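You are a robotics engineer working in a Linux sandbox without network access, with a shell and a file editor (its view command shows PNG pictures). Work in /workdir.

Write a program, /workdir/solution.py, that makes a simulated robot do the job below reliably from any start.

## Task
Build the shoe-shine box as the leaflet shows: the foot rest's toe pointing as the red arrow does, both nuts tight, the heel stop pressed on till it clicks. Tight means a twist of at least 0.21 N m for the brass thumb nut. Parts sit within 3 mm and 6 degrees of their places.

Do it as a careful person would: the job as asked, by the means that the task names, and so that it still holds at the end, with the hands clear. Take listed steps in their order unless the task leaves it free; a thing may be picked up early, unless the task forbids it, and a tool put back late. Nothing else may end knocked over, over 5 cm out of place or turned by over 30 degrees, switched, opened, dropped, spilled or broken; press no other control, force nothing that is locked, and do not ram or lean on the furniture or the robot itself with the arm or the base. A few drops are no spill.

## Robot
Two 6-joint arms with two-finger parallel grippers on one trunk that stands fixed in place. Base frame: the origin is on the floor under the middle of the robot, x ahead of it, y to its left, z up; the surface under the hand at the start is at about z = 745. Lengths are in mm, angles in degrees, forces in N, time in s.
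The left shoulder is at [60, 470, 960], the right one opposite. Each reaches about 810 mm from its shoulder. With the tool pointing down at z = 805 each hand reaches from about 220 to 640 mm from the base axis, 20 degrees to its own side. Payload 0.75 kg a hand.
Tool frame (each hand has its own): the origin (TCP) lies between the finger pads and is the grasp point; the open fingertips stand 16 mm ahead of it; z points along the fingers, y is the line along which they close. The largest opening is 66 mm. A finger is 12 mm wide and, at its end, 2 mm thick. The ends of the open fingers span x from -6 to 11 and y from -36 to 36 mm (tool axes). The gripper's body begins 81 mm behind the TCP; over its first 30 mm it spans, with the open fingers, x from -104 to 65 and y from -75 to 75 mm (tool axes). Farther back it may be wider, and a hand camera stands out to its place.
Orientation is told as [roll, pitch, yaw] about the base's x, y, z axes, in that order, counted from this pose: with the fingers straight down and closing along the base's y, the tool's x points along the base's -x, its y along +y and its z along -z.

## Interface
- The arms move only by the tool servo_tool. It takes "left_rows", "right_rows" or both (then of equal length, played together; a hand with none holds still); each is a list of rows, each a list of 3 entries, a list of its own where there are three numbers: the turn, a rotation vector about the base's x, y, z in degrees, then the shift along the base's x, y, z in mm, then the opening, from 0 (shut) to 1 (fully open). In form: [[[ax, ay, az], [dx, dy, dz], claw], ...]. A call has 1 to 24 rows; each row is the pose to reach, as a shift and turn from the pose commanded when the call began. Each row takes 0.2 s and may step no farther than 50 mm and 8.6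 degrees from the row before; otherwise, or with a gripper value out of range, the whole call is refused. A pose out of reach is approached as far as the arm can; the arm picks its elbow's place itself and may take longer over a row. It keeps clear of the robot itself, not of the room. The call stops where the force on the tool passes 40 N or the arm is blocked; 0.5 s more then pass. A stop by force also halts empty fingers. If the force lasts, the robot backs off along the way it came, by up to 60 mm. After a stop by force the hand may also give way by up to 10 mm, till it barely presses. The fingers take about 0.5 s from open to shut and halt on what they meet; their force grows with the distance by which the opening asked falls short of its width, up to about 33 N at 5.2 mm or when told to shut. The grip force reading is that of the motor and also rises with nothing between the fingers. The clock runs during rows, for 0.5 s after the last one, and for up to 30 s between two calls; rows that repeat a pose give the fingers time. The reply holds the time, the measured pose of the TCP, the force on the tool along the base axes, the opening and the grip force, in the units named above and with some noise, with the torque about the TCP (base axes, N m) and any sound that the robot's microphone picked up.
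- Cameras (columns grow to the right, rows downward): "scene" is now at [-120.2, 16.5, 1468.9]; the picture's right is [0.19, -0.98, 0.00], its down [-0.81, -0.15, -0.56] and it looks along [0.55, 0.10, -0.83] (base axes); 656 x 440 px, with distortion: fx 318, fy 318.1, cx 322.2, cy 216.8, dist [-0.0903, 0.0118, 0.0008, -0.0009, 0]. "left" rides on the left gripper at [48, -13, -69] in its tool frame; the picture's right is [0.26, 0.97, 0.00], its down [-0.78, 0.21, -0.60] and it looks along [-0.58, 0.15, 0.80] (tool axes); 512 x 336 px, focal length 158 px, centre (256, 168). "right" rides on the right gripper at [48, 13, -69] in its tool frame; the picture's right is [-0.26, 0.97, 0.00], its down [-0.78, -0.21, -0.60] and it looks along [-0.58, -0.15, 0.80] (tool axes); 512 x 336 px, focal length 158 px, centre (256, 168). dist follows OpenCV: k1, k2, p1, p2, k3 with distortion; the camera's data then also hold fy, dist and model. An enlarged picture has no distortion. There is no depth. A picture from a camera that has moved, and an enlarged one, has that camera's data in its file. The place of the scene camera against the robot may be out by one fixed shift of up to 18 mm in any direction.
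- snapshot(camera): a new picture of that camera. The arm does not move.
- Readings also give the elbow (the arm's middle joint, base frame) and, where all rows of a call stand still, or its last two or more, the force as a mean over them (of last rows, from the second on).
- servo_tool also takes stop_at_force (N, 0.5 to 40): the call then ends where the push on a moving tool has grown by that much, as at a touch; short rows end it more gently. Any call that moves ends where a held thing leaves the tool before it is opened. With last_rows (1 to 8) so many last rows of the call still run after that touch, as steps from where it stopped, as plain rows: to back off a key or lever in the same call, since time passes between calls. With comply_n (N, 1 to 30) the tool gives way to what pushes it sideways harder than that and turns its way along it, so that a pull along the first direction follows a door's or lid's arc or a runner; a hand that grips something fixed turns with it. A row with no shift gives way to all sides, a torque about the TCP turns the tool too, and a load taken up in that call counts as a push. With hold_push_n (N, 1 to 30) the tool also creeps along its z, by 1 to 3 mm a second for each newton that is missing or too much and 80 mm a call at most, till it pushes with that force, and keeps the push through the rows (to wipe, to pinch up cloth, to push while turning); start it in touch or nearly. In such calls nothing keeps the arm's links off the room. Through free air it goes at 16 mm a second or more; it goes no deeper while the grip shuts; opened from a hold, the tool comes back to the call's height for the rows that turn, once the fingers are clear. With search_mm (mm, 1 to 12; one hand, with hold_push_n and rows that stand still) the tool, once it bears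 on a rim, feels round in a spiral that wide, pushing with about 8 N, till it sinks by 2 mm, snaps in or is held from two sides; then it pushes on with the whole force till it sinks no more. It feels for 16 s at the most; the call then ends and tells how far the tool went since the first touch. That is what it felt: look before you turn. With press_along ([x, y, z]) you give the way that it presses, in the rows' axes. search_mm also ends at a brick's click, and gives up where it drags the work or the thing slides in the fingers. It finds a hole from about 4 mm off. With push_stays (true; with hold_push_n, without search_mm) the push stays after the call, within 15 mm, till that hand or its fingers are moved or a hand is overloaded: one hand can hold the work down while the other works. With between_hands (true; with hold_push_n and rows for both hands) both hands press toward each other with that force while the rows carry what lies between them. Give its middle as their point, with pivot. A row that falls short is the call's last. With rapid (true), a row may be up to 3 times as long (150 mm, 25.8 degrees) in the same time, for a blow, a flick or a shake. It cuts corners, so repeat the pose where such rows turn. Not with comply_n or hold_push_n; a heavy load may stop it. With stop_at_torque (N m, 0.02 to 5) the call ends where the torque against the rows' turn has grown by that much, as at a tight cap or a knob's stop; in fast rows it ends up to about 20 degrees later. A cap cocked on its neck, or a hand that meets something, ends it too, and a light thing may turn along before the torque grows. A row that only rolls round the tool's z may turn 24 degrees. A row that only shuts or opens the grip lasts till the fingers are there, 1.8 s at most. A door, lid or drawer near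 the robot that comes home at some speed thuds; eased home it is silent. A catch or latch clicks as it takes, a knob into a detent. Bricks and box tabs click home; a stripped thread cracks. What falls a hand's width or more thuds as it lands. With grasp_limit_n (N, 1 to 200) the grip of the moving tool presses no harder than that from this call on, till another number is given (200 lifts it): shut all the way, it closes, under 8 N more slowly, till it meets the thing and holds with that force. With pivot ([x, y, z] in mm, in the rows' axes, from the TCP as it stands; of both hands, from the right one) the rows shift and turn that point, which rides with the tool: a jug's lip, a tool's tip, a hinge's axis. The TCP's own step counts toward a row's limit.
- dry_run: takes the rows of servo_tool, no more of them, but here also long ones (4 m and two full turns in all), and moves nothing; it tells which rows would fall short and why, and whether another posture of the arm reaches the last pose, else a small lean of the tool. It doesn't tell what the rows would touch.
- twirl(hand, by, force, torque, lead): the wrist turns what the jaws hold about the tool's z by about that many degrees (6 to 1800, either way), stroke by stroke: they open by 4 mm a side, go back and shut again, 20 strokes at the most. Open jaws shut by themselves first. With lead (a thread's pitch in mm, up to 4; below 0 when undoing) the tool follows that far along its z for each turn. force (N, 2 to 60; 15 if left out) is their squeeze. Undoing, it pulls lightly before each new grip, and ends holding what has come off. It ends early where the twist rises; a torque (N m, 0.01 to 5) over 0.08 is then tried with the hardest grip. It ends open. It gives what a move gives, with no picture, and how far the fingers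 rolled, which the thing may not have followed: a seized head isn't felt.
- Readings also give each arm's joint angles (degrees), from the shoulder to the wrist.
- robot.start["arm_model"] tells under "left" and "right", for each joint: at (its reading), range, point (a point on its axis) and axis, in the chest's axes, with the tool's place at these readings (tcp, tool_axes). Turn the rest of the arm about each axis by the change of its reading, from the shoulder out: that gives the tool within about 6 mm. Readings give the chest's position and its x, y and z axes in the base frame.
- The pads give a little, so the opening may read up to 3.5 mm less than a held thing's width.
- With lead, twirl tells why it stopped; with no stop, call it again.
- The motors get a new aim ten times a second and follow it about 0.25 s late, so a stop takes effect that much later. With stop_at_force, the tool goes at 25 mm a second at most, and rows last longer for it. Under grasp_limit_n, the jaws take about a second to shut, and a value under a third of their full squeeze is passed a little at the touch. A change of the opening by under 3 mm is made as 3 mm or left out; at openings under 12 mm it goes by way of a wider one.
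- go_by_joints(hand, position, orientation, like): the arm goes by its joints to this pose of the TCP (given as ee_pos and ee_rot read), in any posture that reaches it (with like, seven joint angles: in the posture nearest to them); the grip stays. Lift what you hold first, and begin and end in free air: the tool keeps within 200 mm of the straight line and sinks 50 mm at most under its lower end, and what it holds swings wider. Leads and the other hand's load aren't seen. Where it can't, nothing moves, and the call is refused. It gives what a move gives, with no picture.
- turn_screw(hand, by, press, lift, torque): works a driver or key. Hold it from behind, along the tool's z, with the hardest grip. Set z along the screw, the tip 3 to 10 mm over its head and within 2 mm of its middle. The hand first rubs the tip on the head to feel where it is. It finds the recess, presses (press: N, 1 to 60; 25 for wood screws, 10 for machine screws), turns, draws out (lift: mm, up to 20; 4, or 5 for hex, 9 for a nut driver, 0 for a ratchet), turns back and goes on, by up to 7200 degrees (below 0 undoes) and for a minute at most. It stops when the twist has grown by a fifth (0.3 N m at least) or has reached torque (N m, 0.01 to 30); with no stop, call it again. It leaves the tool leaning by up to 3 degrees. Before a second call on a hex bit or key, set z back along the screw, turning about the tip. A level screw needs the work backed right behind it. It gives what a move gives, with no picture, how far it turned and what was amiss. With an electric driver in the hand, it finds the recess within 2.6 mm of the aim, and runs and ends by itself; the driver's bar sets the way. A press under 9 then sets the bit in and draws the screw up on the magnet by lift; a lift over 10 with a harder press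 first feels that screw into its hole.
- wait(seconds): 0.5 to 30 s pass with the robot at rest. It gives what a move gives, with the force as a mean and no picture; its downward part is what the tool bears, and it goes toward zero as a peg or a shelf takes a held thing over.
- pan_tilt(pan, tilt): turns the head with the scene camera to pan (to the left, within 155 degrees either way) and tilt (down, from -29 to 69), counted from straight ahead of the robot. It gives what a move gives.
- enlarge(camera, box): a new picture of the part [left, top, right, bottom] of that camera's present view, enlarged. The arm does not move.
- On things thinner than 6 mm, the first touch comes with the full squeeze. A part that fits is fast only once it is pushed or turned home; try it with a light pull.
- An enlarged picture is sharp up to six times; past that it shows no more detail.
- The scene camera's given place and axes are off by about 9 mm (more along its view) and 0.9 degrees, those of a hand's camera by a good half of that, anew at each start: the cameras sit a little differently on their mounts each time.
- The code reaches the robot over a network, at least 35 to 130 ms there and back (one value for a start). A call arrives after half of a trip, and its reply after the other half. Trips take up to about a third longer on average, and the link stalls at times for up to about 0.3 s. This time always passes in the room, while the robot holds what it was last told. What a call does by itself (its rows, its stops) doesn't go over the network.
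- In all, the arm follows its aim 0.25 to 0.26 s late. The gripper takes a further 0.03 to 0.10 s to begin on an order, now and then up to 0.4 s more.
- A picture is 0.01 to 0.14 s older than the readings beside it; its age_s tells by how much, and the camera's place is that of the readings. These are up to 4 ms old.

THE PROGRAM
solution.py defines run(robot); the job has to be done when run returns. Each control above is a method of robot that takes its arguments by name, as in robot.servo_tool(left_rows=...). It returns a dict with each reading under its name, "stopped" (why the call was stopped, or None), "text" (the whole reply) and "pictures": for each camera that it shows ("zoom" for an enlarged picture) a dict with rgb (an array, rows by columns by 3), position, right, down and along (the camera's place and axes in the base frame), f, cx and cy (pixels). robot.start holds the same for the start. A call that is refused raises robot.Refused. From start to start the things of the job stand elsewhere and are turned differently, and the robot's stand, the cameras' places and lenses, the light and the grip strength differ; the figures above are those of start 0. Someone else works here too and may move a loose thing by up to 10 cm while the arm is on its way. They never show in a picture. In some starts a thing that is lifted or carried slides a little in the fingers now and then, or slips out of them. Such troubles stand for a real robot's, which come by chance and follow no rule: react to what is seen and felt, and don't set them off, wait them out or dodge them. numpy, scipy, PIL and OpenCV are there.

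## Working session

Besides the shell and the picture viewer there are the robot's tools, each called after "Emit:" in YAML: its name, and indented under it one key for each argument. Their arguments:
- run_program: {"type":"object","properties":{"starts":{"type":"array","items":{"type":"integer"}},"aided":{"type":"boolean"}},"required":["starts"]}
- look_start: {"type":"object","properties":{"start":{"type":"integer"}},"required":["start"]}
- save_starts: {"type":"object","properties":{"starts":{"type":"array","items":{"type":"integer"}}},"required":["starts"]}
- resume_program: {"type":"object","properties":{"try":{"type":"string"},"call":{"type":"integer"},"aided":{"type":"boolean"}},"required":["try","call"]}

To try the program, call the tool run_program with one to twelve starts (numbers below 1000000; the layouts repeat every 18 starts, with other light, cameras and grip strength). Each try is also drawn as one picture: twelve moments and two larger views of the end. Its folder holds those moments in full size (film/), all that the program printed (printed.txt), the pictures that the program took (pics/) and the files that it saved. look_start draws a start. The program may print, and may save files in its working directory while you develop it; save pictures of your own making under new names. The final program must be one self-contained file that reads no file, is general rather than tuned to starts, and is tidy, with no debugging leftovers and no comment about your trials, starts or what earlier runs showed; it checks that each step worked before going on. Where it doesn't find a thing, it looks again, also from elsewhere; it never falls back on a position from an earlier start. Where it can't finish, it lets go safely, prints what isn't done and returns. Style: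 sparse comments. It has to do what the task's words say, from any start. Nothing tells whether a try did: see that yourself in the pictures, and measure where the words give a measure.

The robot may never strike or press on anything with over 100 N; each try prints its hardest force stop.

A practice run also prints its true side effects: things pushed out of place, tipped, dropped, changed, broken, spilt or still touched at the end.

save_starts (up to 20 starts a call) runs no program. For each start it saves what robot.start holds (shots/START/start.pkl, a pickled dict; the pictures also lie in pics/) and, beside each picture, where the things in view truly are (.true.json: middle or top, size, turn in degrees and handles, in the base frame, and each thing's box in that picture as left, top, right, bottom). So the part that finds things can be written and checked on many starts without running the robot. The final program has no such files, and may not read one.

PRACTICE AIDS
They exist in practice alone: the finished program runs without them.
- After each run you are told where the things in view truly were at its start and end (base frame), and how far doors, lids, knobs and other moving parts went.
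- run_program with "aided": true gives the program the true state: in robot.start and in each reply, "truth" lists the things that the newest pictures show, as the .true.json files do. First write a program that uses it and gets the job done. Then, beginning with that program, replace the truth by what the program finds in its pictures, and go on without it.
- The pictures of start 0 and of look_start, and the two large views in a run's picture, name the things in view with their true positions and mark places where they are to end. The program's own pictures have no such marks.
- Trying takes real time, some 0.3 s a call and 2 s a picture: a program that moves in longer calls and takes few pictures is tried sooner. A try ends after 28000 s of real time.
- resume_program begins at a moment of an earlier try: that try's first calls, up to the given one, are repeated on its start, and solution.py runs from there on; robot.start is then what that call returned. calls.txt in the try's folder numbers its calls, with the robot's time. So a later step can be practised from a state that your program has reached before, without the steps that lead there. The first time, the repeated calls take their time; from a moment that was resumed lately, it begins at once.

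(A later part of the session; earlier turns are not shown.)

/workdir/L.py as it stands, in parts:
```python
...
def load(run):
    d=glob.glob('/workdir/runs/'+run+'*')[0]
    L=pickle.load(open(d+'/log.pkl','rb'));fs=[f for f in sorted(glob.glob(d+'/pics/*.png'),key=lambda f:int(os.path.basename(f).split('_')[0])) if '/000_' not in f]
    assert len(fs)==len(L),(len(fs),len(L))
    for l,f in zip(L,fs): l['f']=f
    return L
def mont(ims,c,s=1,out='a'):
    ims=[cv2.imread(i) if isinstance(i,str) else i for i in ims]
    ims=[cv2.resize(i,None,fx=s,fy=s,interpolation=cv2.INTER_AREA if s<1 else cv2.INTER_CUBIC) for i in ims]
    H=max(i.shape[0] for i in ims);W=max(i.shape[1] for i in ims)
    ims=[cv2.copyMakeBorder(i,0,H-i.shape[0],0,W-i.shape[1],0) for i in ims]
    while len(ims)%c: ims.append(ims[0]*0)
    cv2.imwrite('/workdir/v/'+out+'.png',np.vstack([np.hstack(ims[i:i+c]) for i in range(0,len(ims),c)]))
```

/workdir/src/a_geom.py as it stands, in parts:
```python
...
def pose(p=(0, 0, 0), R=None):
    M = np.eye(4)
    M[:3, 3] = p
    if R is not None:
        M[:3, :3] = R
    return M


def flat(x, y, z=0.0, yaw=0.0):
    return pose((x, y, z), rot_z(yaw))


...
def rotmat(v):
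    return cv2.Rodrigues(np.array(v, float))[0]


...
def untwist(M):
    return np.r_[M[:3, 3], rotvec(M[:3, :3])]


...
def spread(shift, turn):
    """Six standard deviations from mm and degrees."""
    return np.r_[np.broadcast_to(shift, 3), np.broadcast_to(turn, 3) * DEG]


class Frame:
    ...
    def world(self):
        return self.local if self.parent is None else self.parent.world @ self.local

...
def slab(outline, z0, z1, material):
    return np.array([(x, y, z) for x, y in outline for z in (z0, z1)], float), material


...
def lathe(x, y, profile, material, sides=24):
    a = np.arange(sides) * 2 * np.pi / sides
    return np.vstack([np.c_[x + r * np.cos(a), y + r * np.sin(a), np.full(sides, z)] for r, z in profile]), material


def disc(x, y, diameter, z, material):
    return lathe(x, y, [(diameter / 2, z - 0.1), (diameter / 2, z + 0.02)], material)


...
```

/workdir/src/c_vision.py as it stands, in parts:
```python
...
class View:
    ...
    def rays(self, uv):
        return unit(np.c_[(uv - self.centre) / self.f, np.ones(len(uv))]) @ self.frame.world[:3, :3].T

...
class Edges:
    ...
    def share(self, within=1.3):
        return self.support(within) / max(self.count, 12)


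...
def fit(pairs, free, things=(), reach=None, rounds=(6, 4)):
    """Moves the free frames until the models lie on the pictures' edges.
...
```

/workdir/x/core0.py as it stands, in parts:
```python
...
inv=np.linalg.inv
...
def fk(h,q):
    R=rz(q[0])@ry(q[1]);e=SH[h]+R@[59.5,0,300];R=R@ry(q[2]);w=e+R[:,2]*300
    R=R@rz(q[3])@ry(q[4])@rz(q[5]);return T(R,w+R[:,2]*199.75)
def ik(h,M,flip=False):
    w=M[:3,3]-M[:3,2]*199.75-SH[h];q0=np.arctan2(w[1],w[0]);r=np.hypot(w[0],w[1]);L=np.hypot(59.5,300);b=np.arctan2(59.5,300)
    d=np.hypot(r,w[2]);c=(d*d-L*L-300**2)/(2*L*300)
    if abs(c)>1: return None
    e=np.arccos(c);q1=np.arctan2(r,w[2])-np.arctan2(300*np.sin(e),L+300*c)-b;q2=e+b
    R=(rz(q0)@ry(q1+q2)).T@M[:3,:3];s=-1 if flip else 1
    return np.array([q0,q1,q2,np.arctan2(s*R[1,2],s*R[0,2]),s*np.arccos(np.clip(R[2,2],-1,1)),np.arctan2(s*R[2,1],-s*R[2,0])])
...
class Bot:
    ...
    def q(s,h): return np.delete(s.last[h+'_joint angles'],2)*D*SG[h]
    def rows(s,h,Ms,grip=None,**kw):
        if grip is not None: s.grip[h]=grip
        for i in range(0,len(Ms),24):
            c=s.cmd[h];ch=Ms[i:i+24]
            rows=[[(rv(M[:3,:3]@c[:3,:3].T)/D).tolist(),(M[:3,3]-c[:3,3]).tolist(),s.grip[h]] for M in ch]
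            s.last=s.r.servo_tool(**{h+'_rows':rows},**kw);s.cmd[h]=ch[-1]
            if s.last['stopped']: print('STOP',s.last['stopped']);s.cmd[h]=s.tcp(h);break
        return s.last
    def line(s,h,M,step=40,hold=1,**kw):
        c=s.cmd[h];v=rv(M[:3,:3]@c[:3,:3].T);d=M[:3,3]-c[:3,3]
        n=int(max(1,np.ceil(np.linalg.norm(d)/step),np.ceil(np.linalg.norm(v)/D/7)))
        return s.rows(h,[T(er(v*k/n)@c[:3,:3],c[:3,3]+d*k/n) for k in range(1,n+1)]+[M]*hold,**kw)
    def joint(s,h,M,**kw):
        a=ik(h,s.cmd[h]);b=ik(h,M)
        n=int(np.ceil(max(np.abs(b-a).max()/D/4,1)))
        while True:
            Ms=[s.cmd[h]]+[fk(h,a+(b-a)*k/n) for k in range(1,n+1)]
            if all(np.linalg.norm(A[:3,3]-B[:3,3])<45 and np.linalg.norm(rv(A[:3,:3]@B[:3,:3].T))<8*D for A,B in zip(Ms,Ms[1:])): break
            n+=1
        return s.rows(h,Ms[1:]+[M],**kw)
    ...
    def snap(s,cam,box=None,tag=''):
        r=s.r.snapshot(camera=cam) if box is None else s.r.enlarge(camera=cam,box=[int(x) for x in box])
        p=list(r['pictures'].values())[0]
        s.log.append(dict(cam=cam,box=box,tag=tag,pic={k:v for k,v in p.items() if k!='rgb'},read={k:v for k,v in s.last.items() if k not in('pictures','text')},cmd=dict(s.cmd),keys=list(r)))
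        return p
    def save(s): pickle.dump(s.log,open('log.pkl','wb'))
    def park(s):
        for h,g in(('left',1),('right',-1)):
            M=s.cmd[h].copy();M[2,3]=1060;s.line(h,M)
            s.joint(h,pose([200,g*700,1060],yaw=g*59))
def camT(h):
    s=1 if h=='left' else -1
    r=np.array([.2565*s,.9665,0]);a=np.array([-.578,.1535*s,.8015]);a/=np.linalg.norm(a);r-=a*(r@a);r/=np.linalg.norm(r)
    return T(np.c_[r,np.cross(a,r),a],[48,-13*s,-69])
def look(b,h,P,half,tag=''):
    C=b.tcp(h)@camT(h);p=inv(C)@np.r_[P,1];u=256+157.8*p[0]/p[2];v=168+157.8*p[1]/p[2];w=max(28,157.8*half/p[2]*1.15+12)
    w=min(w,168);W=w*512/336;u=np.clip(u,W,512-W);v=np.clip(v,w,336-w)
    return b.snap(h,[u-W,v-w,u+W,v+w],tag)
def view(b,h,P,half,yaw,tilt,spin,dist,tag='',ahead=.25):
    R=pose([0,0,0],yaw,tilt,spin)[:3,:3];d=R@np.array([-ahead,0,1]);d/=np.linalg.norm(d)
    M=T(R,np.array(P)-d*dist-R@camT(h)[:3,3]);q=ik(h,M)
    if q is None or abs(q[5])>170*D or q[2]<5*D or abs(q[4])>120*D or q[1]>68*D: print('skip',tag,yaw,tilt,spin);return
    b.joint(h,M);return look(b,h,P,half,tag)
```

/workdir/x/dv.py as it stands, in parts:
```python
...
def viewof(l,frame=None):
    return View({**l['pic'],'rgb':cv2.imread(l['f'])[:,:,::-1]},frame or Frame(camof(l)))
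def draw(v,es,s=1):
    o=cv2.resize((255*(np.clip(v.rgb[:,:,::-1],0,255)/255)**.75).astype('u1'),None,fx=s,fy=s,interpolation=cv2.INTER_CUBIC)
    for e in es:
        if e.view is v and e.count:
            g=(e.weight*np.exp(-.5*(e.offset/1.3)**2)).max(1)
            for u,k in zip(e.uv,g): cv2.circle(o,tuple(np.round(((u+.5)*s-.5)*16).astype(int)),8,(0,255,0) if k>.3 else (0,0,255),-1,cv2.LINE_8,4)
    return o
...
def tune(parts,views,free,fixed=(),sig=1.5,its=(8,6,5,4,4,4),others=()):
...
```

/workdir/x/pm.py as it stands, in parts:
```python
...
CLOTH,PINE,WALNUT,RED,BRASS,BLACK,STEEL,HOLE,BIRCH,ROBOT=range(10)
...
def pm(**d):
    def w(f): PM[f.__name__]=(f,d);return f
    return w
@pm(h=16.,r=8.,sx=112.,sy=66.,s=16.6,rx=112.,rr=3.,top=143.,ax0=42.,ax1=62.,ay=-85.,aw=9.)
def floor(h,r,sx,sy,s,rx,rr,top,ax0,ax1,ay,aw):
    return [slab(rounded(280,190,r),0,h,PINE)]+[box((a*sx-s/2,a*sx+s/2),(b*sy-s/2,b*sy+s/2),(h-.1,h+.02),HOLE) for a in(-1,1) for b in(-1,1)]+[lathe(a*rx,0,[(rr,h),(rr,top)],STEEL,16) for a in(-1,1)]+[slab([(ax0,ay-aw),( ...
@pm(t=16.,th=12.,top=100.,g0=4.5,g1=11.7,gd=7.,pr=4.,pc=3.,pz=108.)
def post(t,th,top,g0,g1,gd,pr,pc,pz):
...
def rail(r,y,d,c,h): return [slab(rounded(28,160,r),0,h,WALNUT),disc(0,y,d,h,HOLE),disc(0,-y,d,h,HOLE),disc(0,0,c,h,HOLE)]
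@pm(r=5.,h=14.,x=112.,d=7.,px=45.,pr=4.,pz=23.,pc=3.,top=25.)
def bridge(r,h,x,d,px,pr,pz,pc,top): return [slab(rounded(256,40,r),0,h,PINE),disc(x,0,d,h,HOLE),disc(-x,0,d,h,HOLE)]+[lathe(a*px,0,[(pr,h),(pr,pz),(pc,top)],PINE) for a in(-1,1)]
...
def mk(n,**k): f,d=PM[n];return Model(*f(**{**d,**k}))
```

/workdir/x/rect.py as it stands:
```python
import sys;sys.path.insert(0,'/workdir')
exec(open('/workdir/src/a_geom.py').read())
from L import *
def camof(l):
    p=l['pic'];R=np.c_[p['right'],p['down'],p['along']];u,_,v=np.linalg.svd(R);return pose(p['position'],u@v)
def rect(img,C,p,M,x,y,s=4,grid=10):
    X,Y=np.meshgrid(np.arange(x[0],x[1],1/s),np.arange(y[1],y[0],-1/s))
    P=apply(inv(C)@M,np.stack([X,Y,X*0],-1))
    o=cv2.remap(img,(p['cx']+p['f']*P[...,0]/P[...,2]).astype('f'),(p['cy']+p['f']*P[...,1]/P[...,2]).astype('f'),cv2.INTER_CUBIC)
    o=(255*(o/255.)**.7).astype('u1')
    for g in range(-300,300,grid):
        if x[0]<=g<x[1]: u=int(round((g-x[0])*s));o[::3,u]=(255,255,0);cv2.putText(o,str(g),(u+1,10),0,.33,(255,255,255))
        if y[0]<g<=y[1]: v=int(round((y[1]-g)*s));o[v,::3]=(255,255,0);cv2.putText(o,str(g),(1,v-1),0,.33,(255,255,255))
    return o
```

View /workdir/v/a.png

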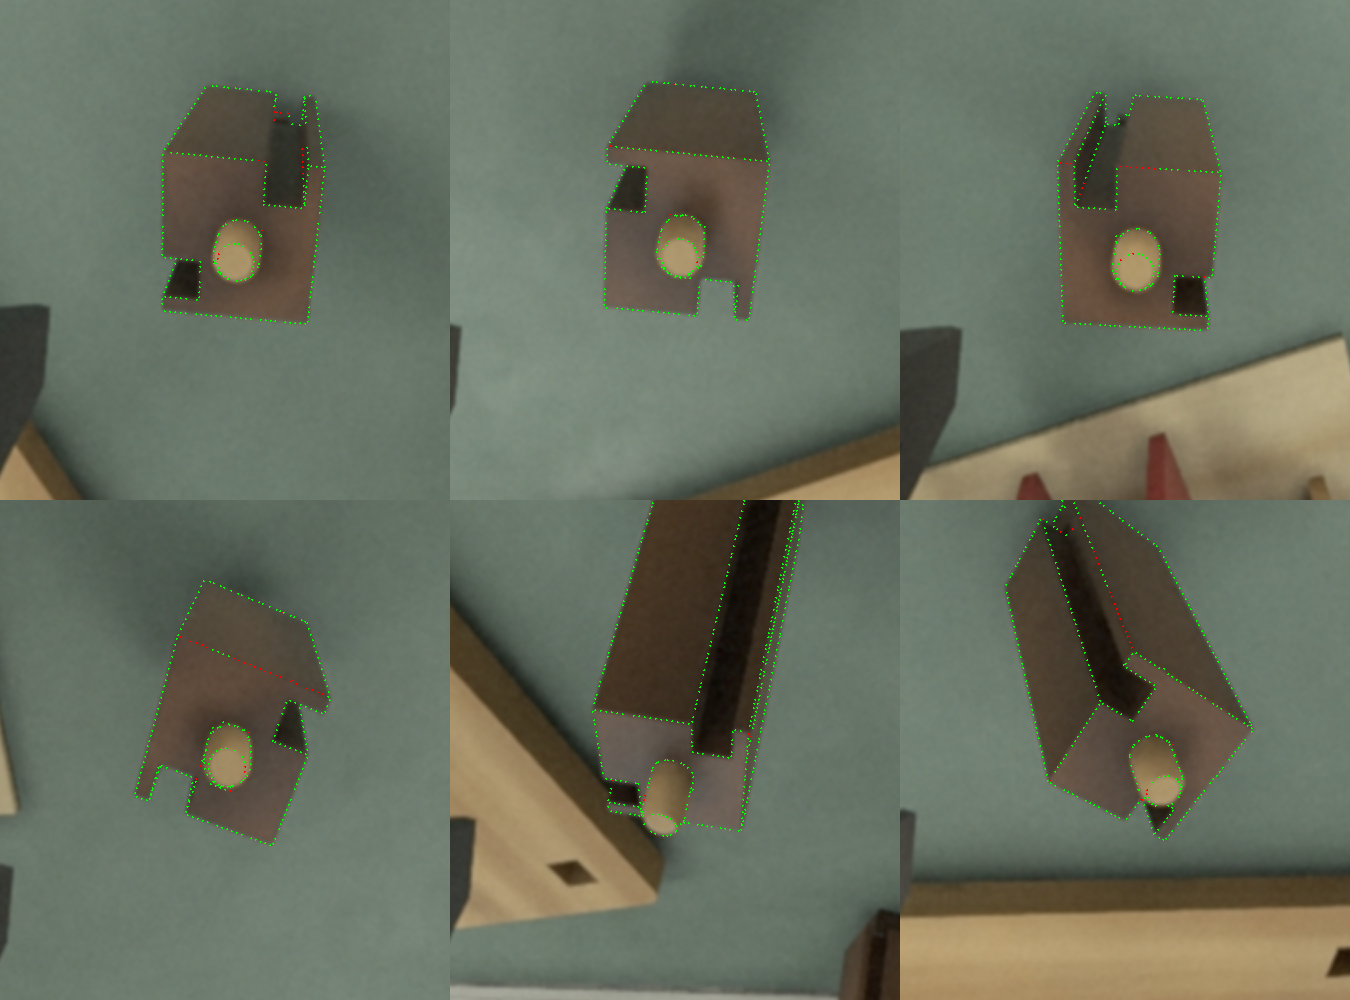

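```bash
cd /workdir; sed -i 's/@pm(h=16.,r=8.,sx=112.,sy=66.,s=16.6,rx=112.,rr=3.,top=143.,ax0=42.,ax1=62.,ay=-85.,aw=9.)/@pm(h=18.,r=8.,sx=112.,sy=66.,s=16.4,rx=112.,rr=2.9,top=143.,ax0=40.7,ax1=60.,ay=-86.2,aw=8.7)/; s/@pm(t=16.,th=12.,top=100.,g0=4.5,g1=11.7,gd=7.,pr=4.,pc=3.,pz=108.)/@pm(t=15.6,th=13.,top=98.,g0=3.9,g1=11.1,gd=7.,pr=4.,pc=3.1,pz=107.5)/; s/@pm(r=5.,h=14.,x=112.,d=7.,px=45.,pr=4.,pz=23.,pc=3.,top=25.)/@pm(r=6.,h=12.,x=112.,d=7.,px=45.,pr=4.5,pz=23.,pc=3.8,top=25.)/' x/pm.py
cat >> x/dv.py <<'E'
def pre(l):
    v=viewof(l);C=v.frame.local.copy()
    dp,dr={'left':([-4,0,0],[-.9,.6,1.9]),'right':([-6,1,1],[-.9,-1.9,1.2])}[l['cam']]
    v.frame.local=pose(C[:3,3]+dp,rotmat(np.array(dr)*DEG)@C[:3,:3]);return v
E
cat > t3.py <<'E'
exec(open('x/dv.py').read())
L=load('004')
P=[('pillar',Frame(flat(390,-298,745))),('pillar',Frame(flat(475,-336,745))),('nut',Frame(flat(413,-242,745))),('nut',Frame(flat(365,-441,745))),('rail',Frame(flat(513,-398,745,-87*DEG))),('rail',Frame(flat(637,-339,745,96*DEG))),('bridge',Frame(flat(463,-159,745,-3*DEG))),('floor',Frame(flat(450,6,745,5*DEG)))]
for n,f in P: f.model=mk(n)
T=[f for _,f in P];vs={}
for i in list(range(35,43))+list(range(47,63)):
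    v=pre(L[i]);es,_=fit([(v,f) for f in T],{v.frame:spread(4,1)},T,reach=45,rounds=(12,6,4));vs[i]=v
    print(i,['%.2f'%e.share() for e in es if e.count>20],end=';')
es=tune(P[:-1],list(vs.values()),{**{v.frame:spread(4,1) for v in vs.values()},**{f:spread([1,1,0],[0,0,1]) for f in T[:-1]}},fixed=[('nut','h'),'top',('rail','h')],its=(14,12,10,8,6,4,4,4))
mont([draw(vs[i],es,2)[60:560,300:800] for i in (37,38,41,42,35,39)],3,1)
o=[rect(cv2.imread(L[i]['f']),vs[i].frame.world,L[i]['pic'],flat(708,-248,757,-175*DEG),(-110,110),(-40,40),6,10) for i in (51,52)]
mont(o,1,1,'b')
E
python3 t3.py
```

```text
35 ['0.59', '0.45', '0.44'];36 ['0.74', '0.11', '0.25'];37 ['0.39', '0.58', '0.55', '0.28'];38 ['0.42', '0.57', '0.67', '0.70'];39 ['0.62', '0.17'];40 ['0.98', '0.58'];41 ['0.57', '0.51', '0.42'];42 ['0.55', '0.62'];47 ['0.59', '0.91', '0.74'];48 ['0.47', '0.72', '0.88', '0.90'];49 ['0.61', '0.89', '0.88', '0.79'];50 ['0.17', '0.58', '0.04', '0.93', '0.88', '0.89'];51 ['0.97'];52 ['0.96', '0.13', '0.27'];53 ['0.73', '0.78', '0.95', '0.90', '0.90', '0.76'];54 ['0.21', '0.83', '0.76', '0.46', '0.92', '0.94', '0.83', '0.77'];55 ['0.56', '0.64', '0.71', '0.91', '0.90', '0.77'];56 ['0.74', '0.85', '0.71'];57 ['0.23', '0.21', '0.16', '0.31', '0.89', '0.87', '0.83'];58 ['0.79', '0.88'];59 ['0.88', '0.86'];60 ['0.76', '0.21', '0.80', '0.82'];61 ['0.62', '0.76'];62 ['0.89', '0.82'];bridge r=6.68(0.49), h=13.40(0.09), x=112.21(0.24), d=6.79(0.31), px=45.04(0.23), pr=4.87(0.12), pz=21.85(1.36), pc=4.16(0.28)
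nut rc=8.66(0.16), zc=6.58(0.11), r=14.58(0.04), d=6.30(0.09)
pillar r0=13.99(0.05), z1=10.88(0.36), r2=11.01(0.31), z2=16.58(0.35), r3=13.98(0.04), z3=21.98(0.19), h=33.90(0.08), pr=4.97(0.04), pz=42.85(0.28), pc=3.91(0.04)
rail r=3.54(0.34), y=65.98(0.13), d=8.23(0.16), c=6.58(0.24)
```

View /workdir/v/a.png

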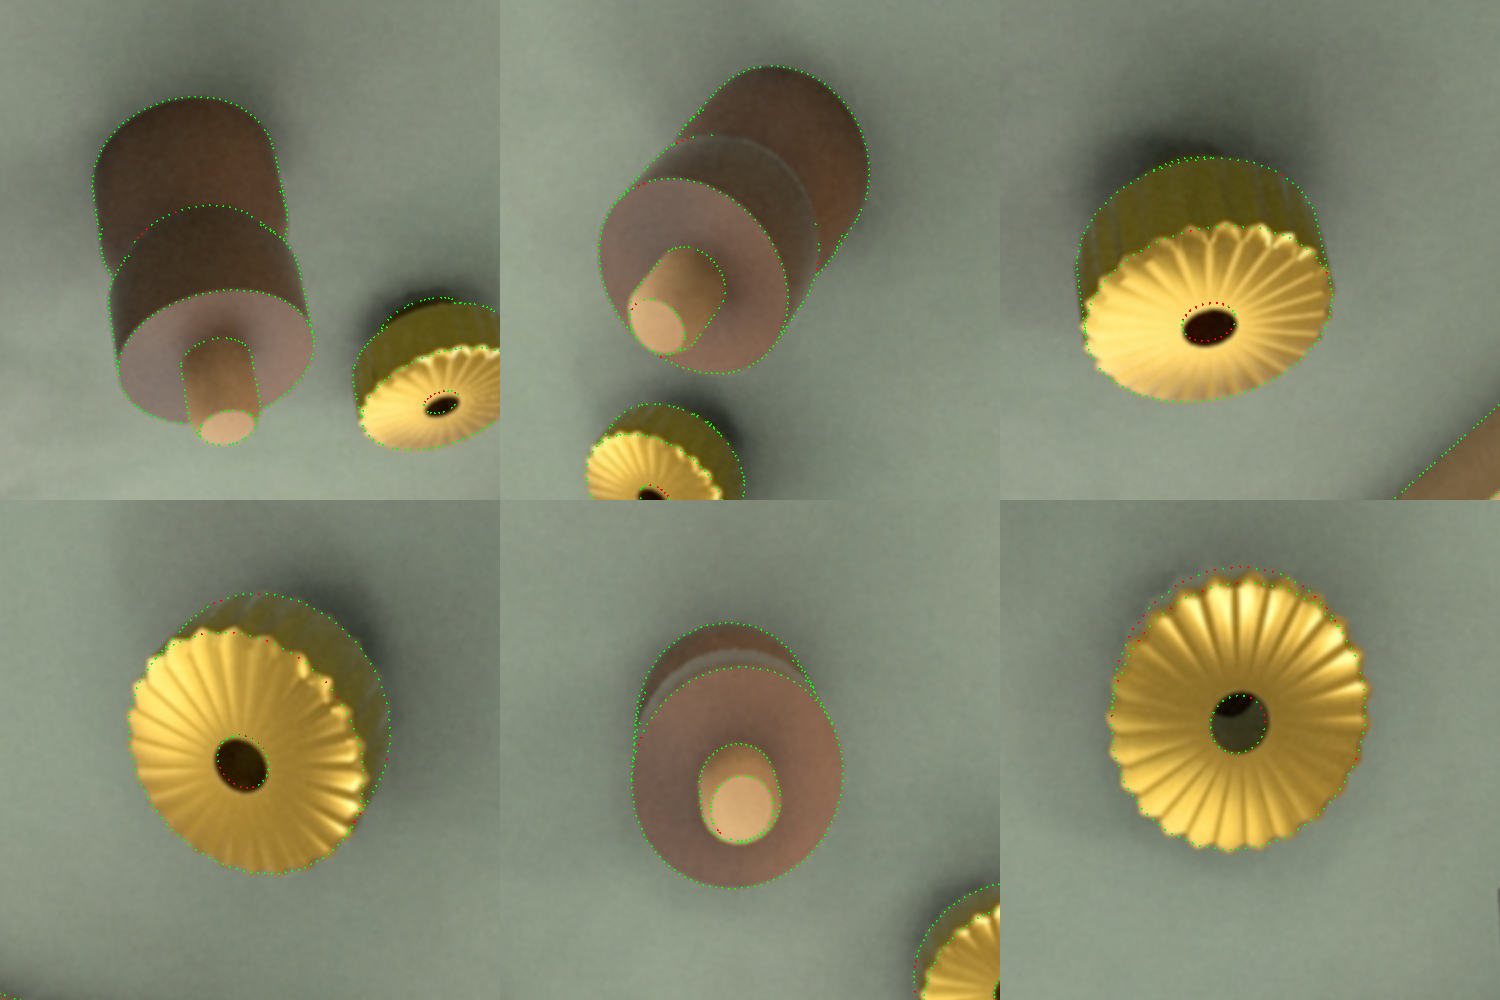

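View /workdir/v/b.png

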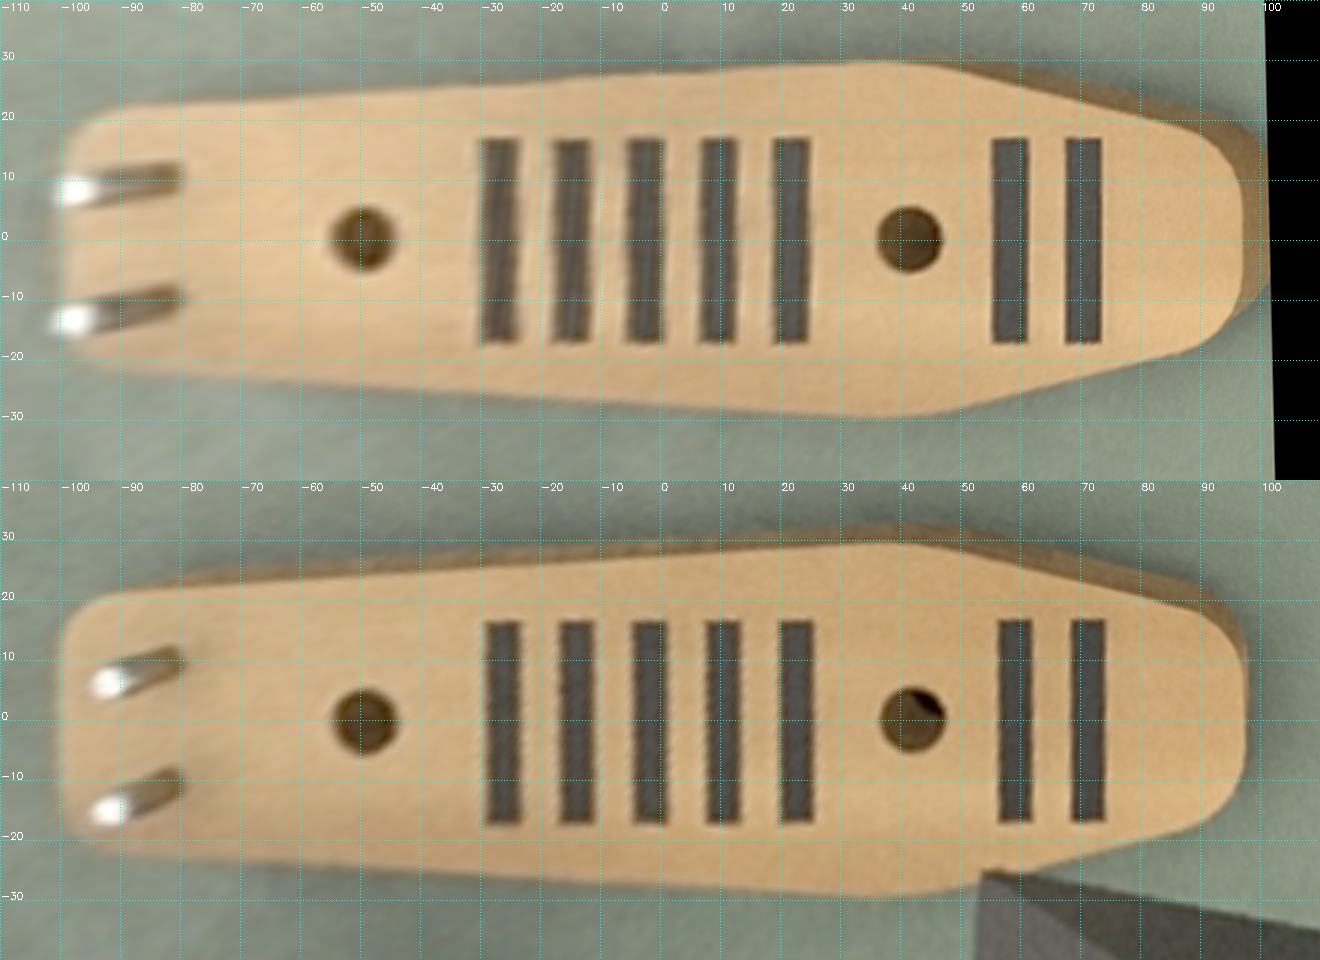

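```bash
cd /workdir; cat >> x/pm.py <<'E'
@pm(h=12.,x0=-95.,w0=21.5,x1=45.,w1=29.7,x2=100.,w2=17.,d=10.6,px=-78.,py=10.,pr=2.5,s0=-22.,s1=63.,sw=3.,sl=17.,top=22.)
def rest(h,x0,w0,x1,w1,x2,w2,d,px,py,pr,s0,s1,sw,sl,top):
    half=[(x0,w0-10),(x0+.9,w0-6),(x0+3,w0-2.6),(x0+6,w0-.6),(x0+10,w0+.5),(x1-7,w1),(x1,w1-.1),(x1+7,w1-1.2),(x2-10,w2+1.8),(x2-5.5,w2),(x2-2.3,w2-3.3),(x2-.5,w2-7),(x2,w2-11)]
    return [slab(half+[(x,-y) for x,y in half],0,h,PINE),disc(45,0,d,h,HOLE),disc(-45,0,d,h,HOLE)]+[lathe(px,a*py,[(pr,h),(pr,top)],STEEL,16) for a in(-1,1)]+[box((x-sw,x+sw),2*sl,(h-.1,h+.02),BLACK) for x in [s0+12*k for k in range(5)]+[s1,s1+12]]
E
cat > t3.py <<'E'
exec(open('x/dv.py').read())
L=load('004')
P=[('rest',Frame(flat(708,-248,745,-175*DEG)@flat(-2.5,0))),('rail',Frame(flat(513,-398,745,-87*DEG))),('rail',Frame(flat(637,-339,745,96*DEG))),('bridge',Frame(flat(463,-159,745,-3*DEG))),('floor',Frame(flat(450,6,745,5*DEG)))]
for n,f in P: f.model=mk(n)
T=[f for _,f in P];vs={}
for i in [51,52,53,54,55,57,21]:
    v=pre(L[i]);es,_=fit([(v,f) for f in T],{v.frame:spread(4,1)},T,reach=45,rounds=(12,6,4));vs[i]=v
es=tune(P[:1],list(vs.values()),{**{v.frame:spread(1,.2) for v in vs.values()},T[0]:spread([2,2,0],[0,0,1])},fixed=['top'])
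# heel
l=L[43];v=pre(l);r=v.rays(np.array([[249.,203.]]))[0];c=v.frame.world[:3,3];p=c+r*(765-c[2])/r[2];print(p)
best=[]
for y in range(0,180,20):
    H=Frame(flat(p[0],p[1],745,y*DEG),model=mk('heel'));es,_=fit([(v,H)],{H:spread([3,3,0],[0,0,10])},reach=20);best.append((es[0].share(3),H))
H=max(best,key=lambda b:b[0])[1];hv=[]
for i in (43,44,45,46):
    v=pre(L[i]);fit([(v,H)],{v.frame:spread(4,1)},reach=45,rounds=(12,6,4));hv.append(v)
es=tune([('heel',H)],hv,{**{v.frame:spread(1.5,.3) for v in hv},H:spread([2,2,0],[0,0,3])},its=(14,12,10,8,6,4,4))
ims=[draw(v,es,2)[250:560,350:700] for v in hv]
# rack
W=[('divider',Frame(flat(404,390,751,-90*DEG))),('side',Frame(flat(451,390,751,-90*DEG))),('side',Frame(flat(498,390,751,-90*DEG))),('end',Frame(flat(545,390,751,-90*DEG))),('end',Frame(flat(592,390,751,-90*DEG))),('post',Frame(flat(529,477,751,8*DEG)))]
for n,f in W: f.model=mk(n)
T=[f for _,f in W];vs={}
for i in range(15,21):
    v=pre(L[i]);es,_=fit([(v,f) for f in T],{v.frame:spread(4,1)},T,reach=35,rounds=(12,6,4));vs[i]=v
es=tune(W[:5],list(vs.values()),{**{v.frame:spread(1.5,.3) for v in vs.values()},**{f:spread([1,.5,0],[1,0,.5]) for f in T[:5]}},fixed=['L','h'],others=T[5:])
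for f in T[:5]: print(untwist(inv(flat(498,390,751,-90*DEG))@f.local)/[1,1,1,DEG,DEG,DEG])
o=[rect(cv2.imread(L[i]['f']),vs[i].frame.world,L[i]['pic'],flat(498,390,z,0),(-150,190),(-125,125),2,20) for i,z in ((16,751),(17,766))]
mont(ims,4,1,'b');mont(o+[draw(vs[i],es,1.33) for i in (19,20)],2,1)
E
python3 t3.py
```

```text
rest h=13.52(0.33), x0=-94.40(0.82), w0=20.81(0.29), x1=44.76(0.77), w1=29.14(0.17), x2=99.49(0.35), w2=16.37(0.16), d=10.37(0.39), px=-76.62(0.80), py=10.10(0.41), pr=2.54(0.37), s0=-22.31(0.29), s1=61.65(0.30), sw=2.91(0.07), sl=16.64(0.16)
[ 508.7 -506.3  765. ]
heel a=16.14(0.14), b=34.60(0.22), h=18.83(0.19), r=3.22(0.26)
divider l=138.97(0.46), e=36.81(0.39)
end 
side nw=7.17(1.04), nd=0.16(0.11)
[ -0.19 -95.47   0.    -1.94   0.    -0.09]
[ -0.   -47.42  -0.    -0.91  -0.    -0.02]
[-0.   -0.35  0.   -0.79  0.   -0.01]
[ 0.03 47.41  0.    0.35  0.   -0.14]
[-0.04 95.78  0.    0.86  0.   -0.2 ]
```

View /workdir/v/a.png

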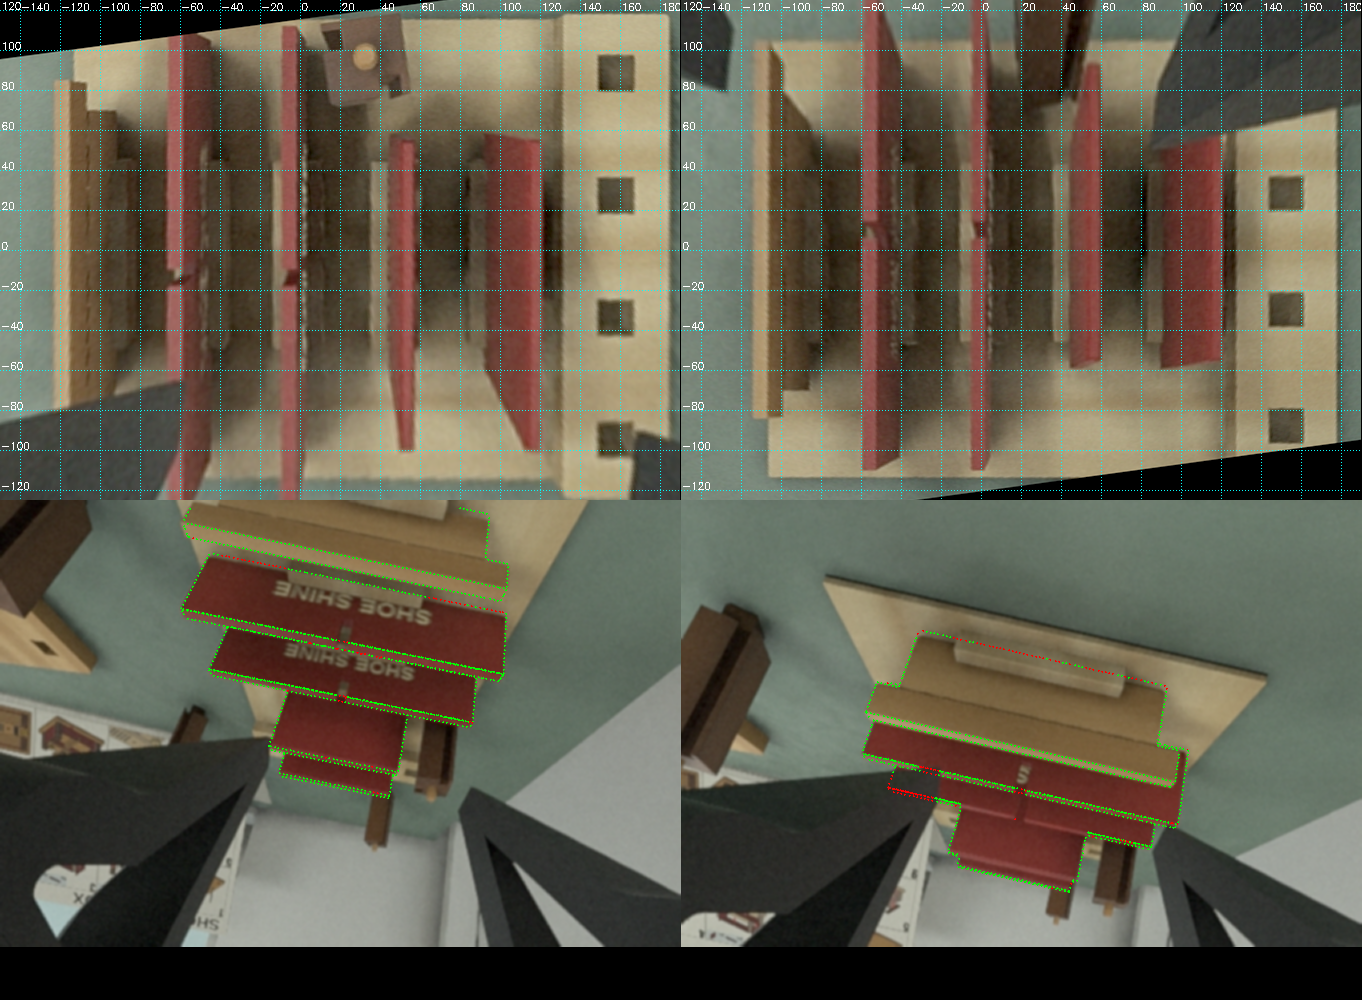

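View /workdir/v/b.png

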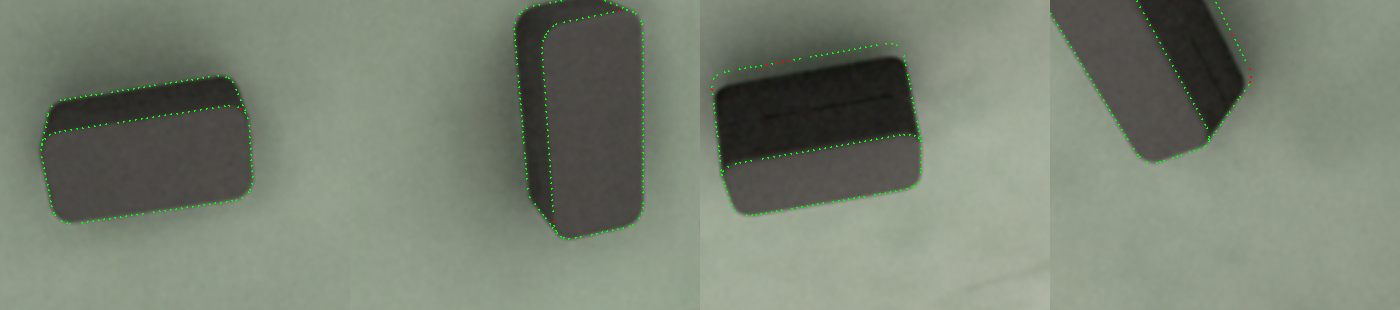

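```bash
cd /workdir; cat x/core0.py > solution.py; cat >> solution.py <<'E'
def tile(p,lo,hi):
    P=np.array([[x,y,z] for x in(lo[0],hi[0]) for y in(lo[1],hi[1]) for z in(lo[2],hi[2])],float)
    c=(P-p['position'])@np.c_[p['right'],p['down'],p['along']]
    uv=cv2.projectPoints(c,np.zeros(3),np.zeros(3),np.array([[p['f'],0,p['cx']],[0,p['fy'],p['cy']],[0,0,1]]),np.array(p['dist'],float))[0][:,0]
    return np.r_[np.maximum(uv.min(0),0),np.minimum(uv.max(0),[656,440])]
def run(robot):
    b=Bot(robot);fl=[t for t in robot.start['truth'] if 'floor' in t['name']][0];c=np.array(fl['centre'])*[1,1,0]+[0,0,763]
    b.park();robot.pan_tilt(pan=0,tilt=48)
    p=b.snap('scene',tag='all')
    for x in((230,540),(500,860)):
        for y in((-600,-170),(-200,250),(220,680)):
            b.snap('scene',tile(p,[x[0],y[0],745],[x[1],y[1],830]),'tile')
    rng=np.random.default_rng(int(c[0]))
    for h,g in(('left',1),('right',-1)):
        b.joint(h,pose([280,g*520,1020],-g*20))
        for w in (.4,.7,1.):
            b.rows(h,[b.cmd[h]]*3,grip=w);b.snap(h,[96,90,416,300],'finger')
        b.snap(h,tag='full')
        if h=='left':
            for P in([480,430,800],[720,400,800]):
                view(b,h,P,260,-5,20 if P[0]<600 else 35,0,330,'over')
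        b.joint(h,pose([330,g*280,1040],-g*30))
        yaw=np.arctan2(c[1]-g*470,c[0]-60)/D;n=0
        for k in range(300):
            P=c+rng.uniform(-1,1,3)*[60,60,0];R=pose([0,0,0],yaw+rng.uniform(-30,30),rng.choice([0,0,10,25,40,55]),rng.uniform(-150,150) if n%2 else rng.uniform(-40,40))[:3,:3]
            d=R@np.array([-.25,0,1]);d/=np.linalg.norm(d);M=T(R,P-d*rng.uniform(260,380)-R@camT(h)[:3,3]);q=ik(h,M)
            if q is None or abs(q[5])>165*D or q[2]<8*D or abs(q[4])>120*D or q[4]<25*D or abs(q[3])>70*D or M[2,3]<960 or M[0,3]>520: continue
            b.joint(h,M);look(b,h,c,190,'floor');n+=1
            if n%4==0:
                for s in(1,-1):
                    e=s*3*D*rng.choice([-1,1],6) if s==1 else -e
                    b.line(h,fk(h,q+e));b.line(h,M);look(b,h,c,190,'lash')
            if n==8: break
        if h=='left' and abs(c[0]-450)<2:
            P=np.array([260,130,1130.]);d=P-p['position'];d/=np.linalg.norm(d);z=np.cross(d,[0,0,1]);z/=np.linalg.norm(z)
            b.joint(h,pose(P+[30,0,0],-70,45))
            for x in(-d,np.cross(d,z),d):
                R=np.c_[x,np.cross(z,x),z];b.joint(h,T(R,P));b.snap('scene',tile(p,P+[-50,-20,-50],P+[50,120,50]),'side');b.snap('scene',tile(p,P+[-90,-20,-90],P+[90,300,90]),'side')
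            b.joint(h,pose(P+[30,0,0],-70,45))
        b.joint(h,pose([200,g*700,1060],g*59))
    b.save()
E
```

```text
(no output)
```

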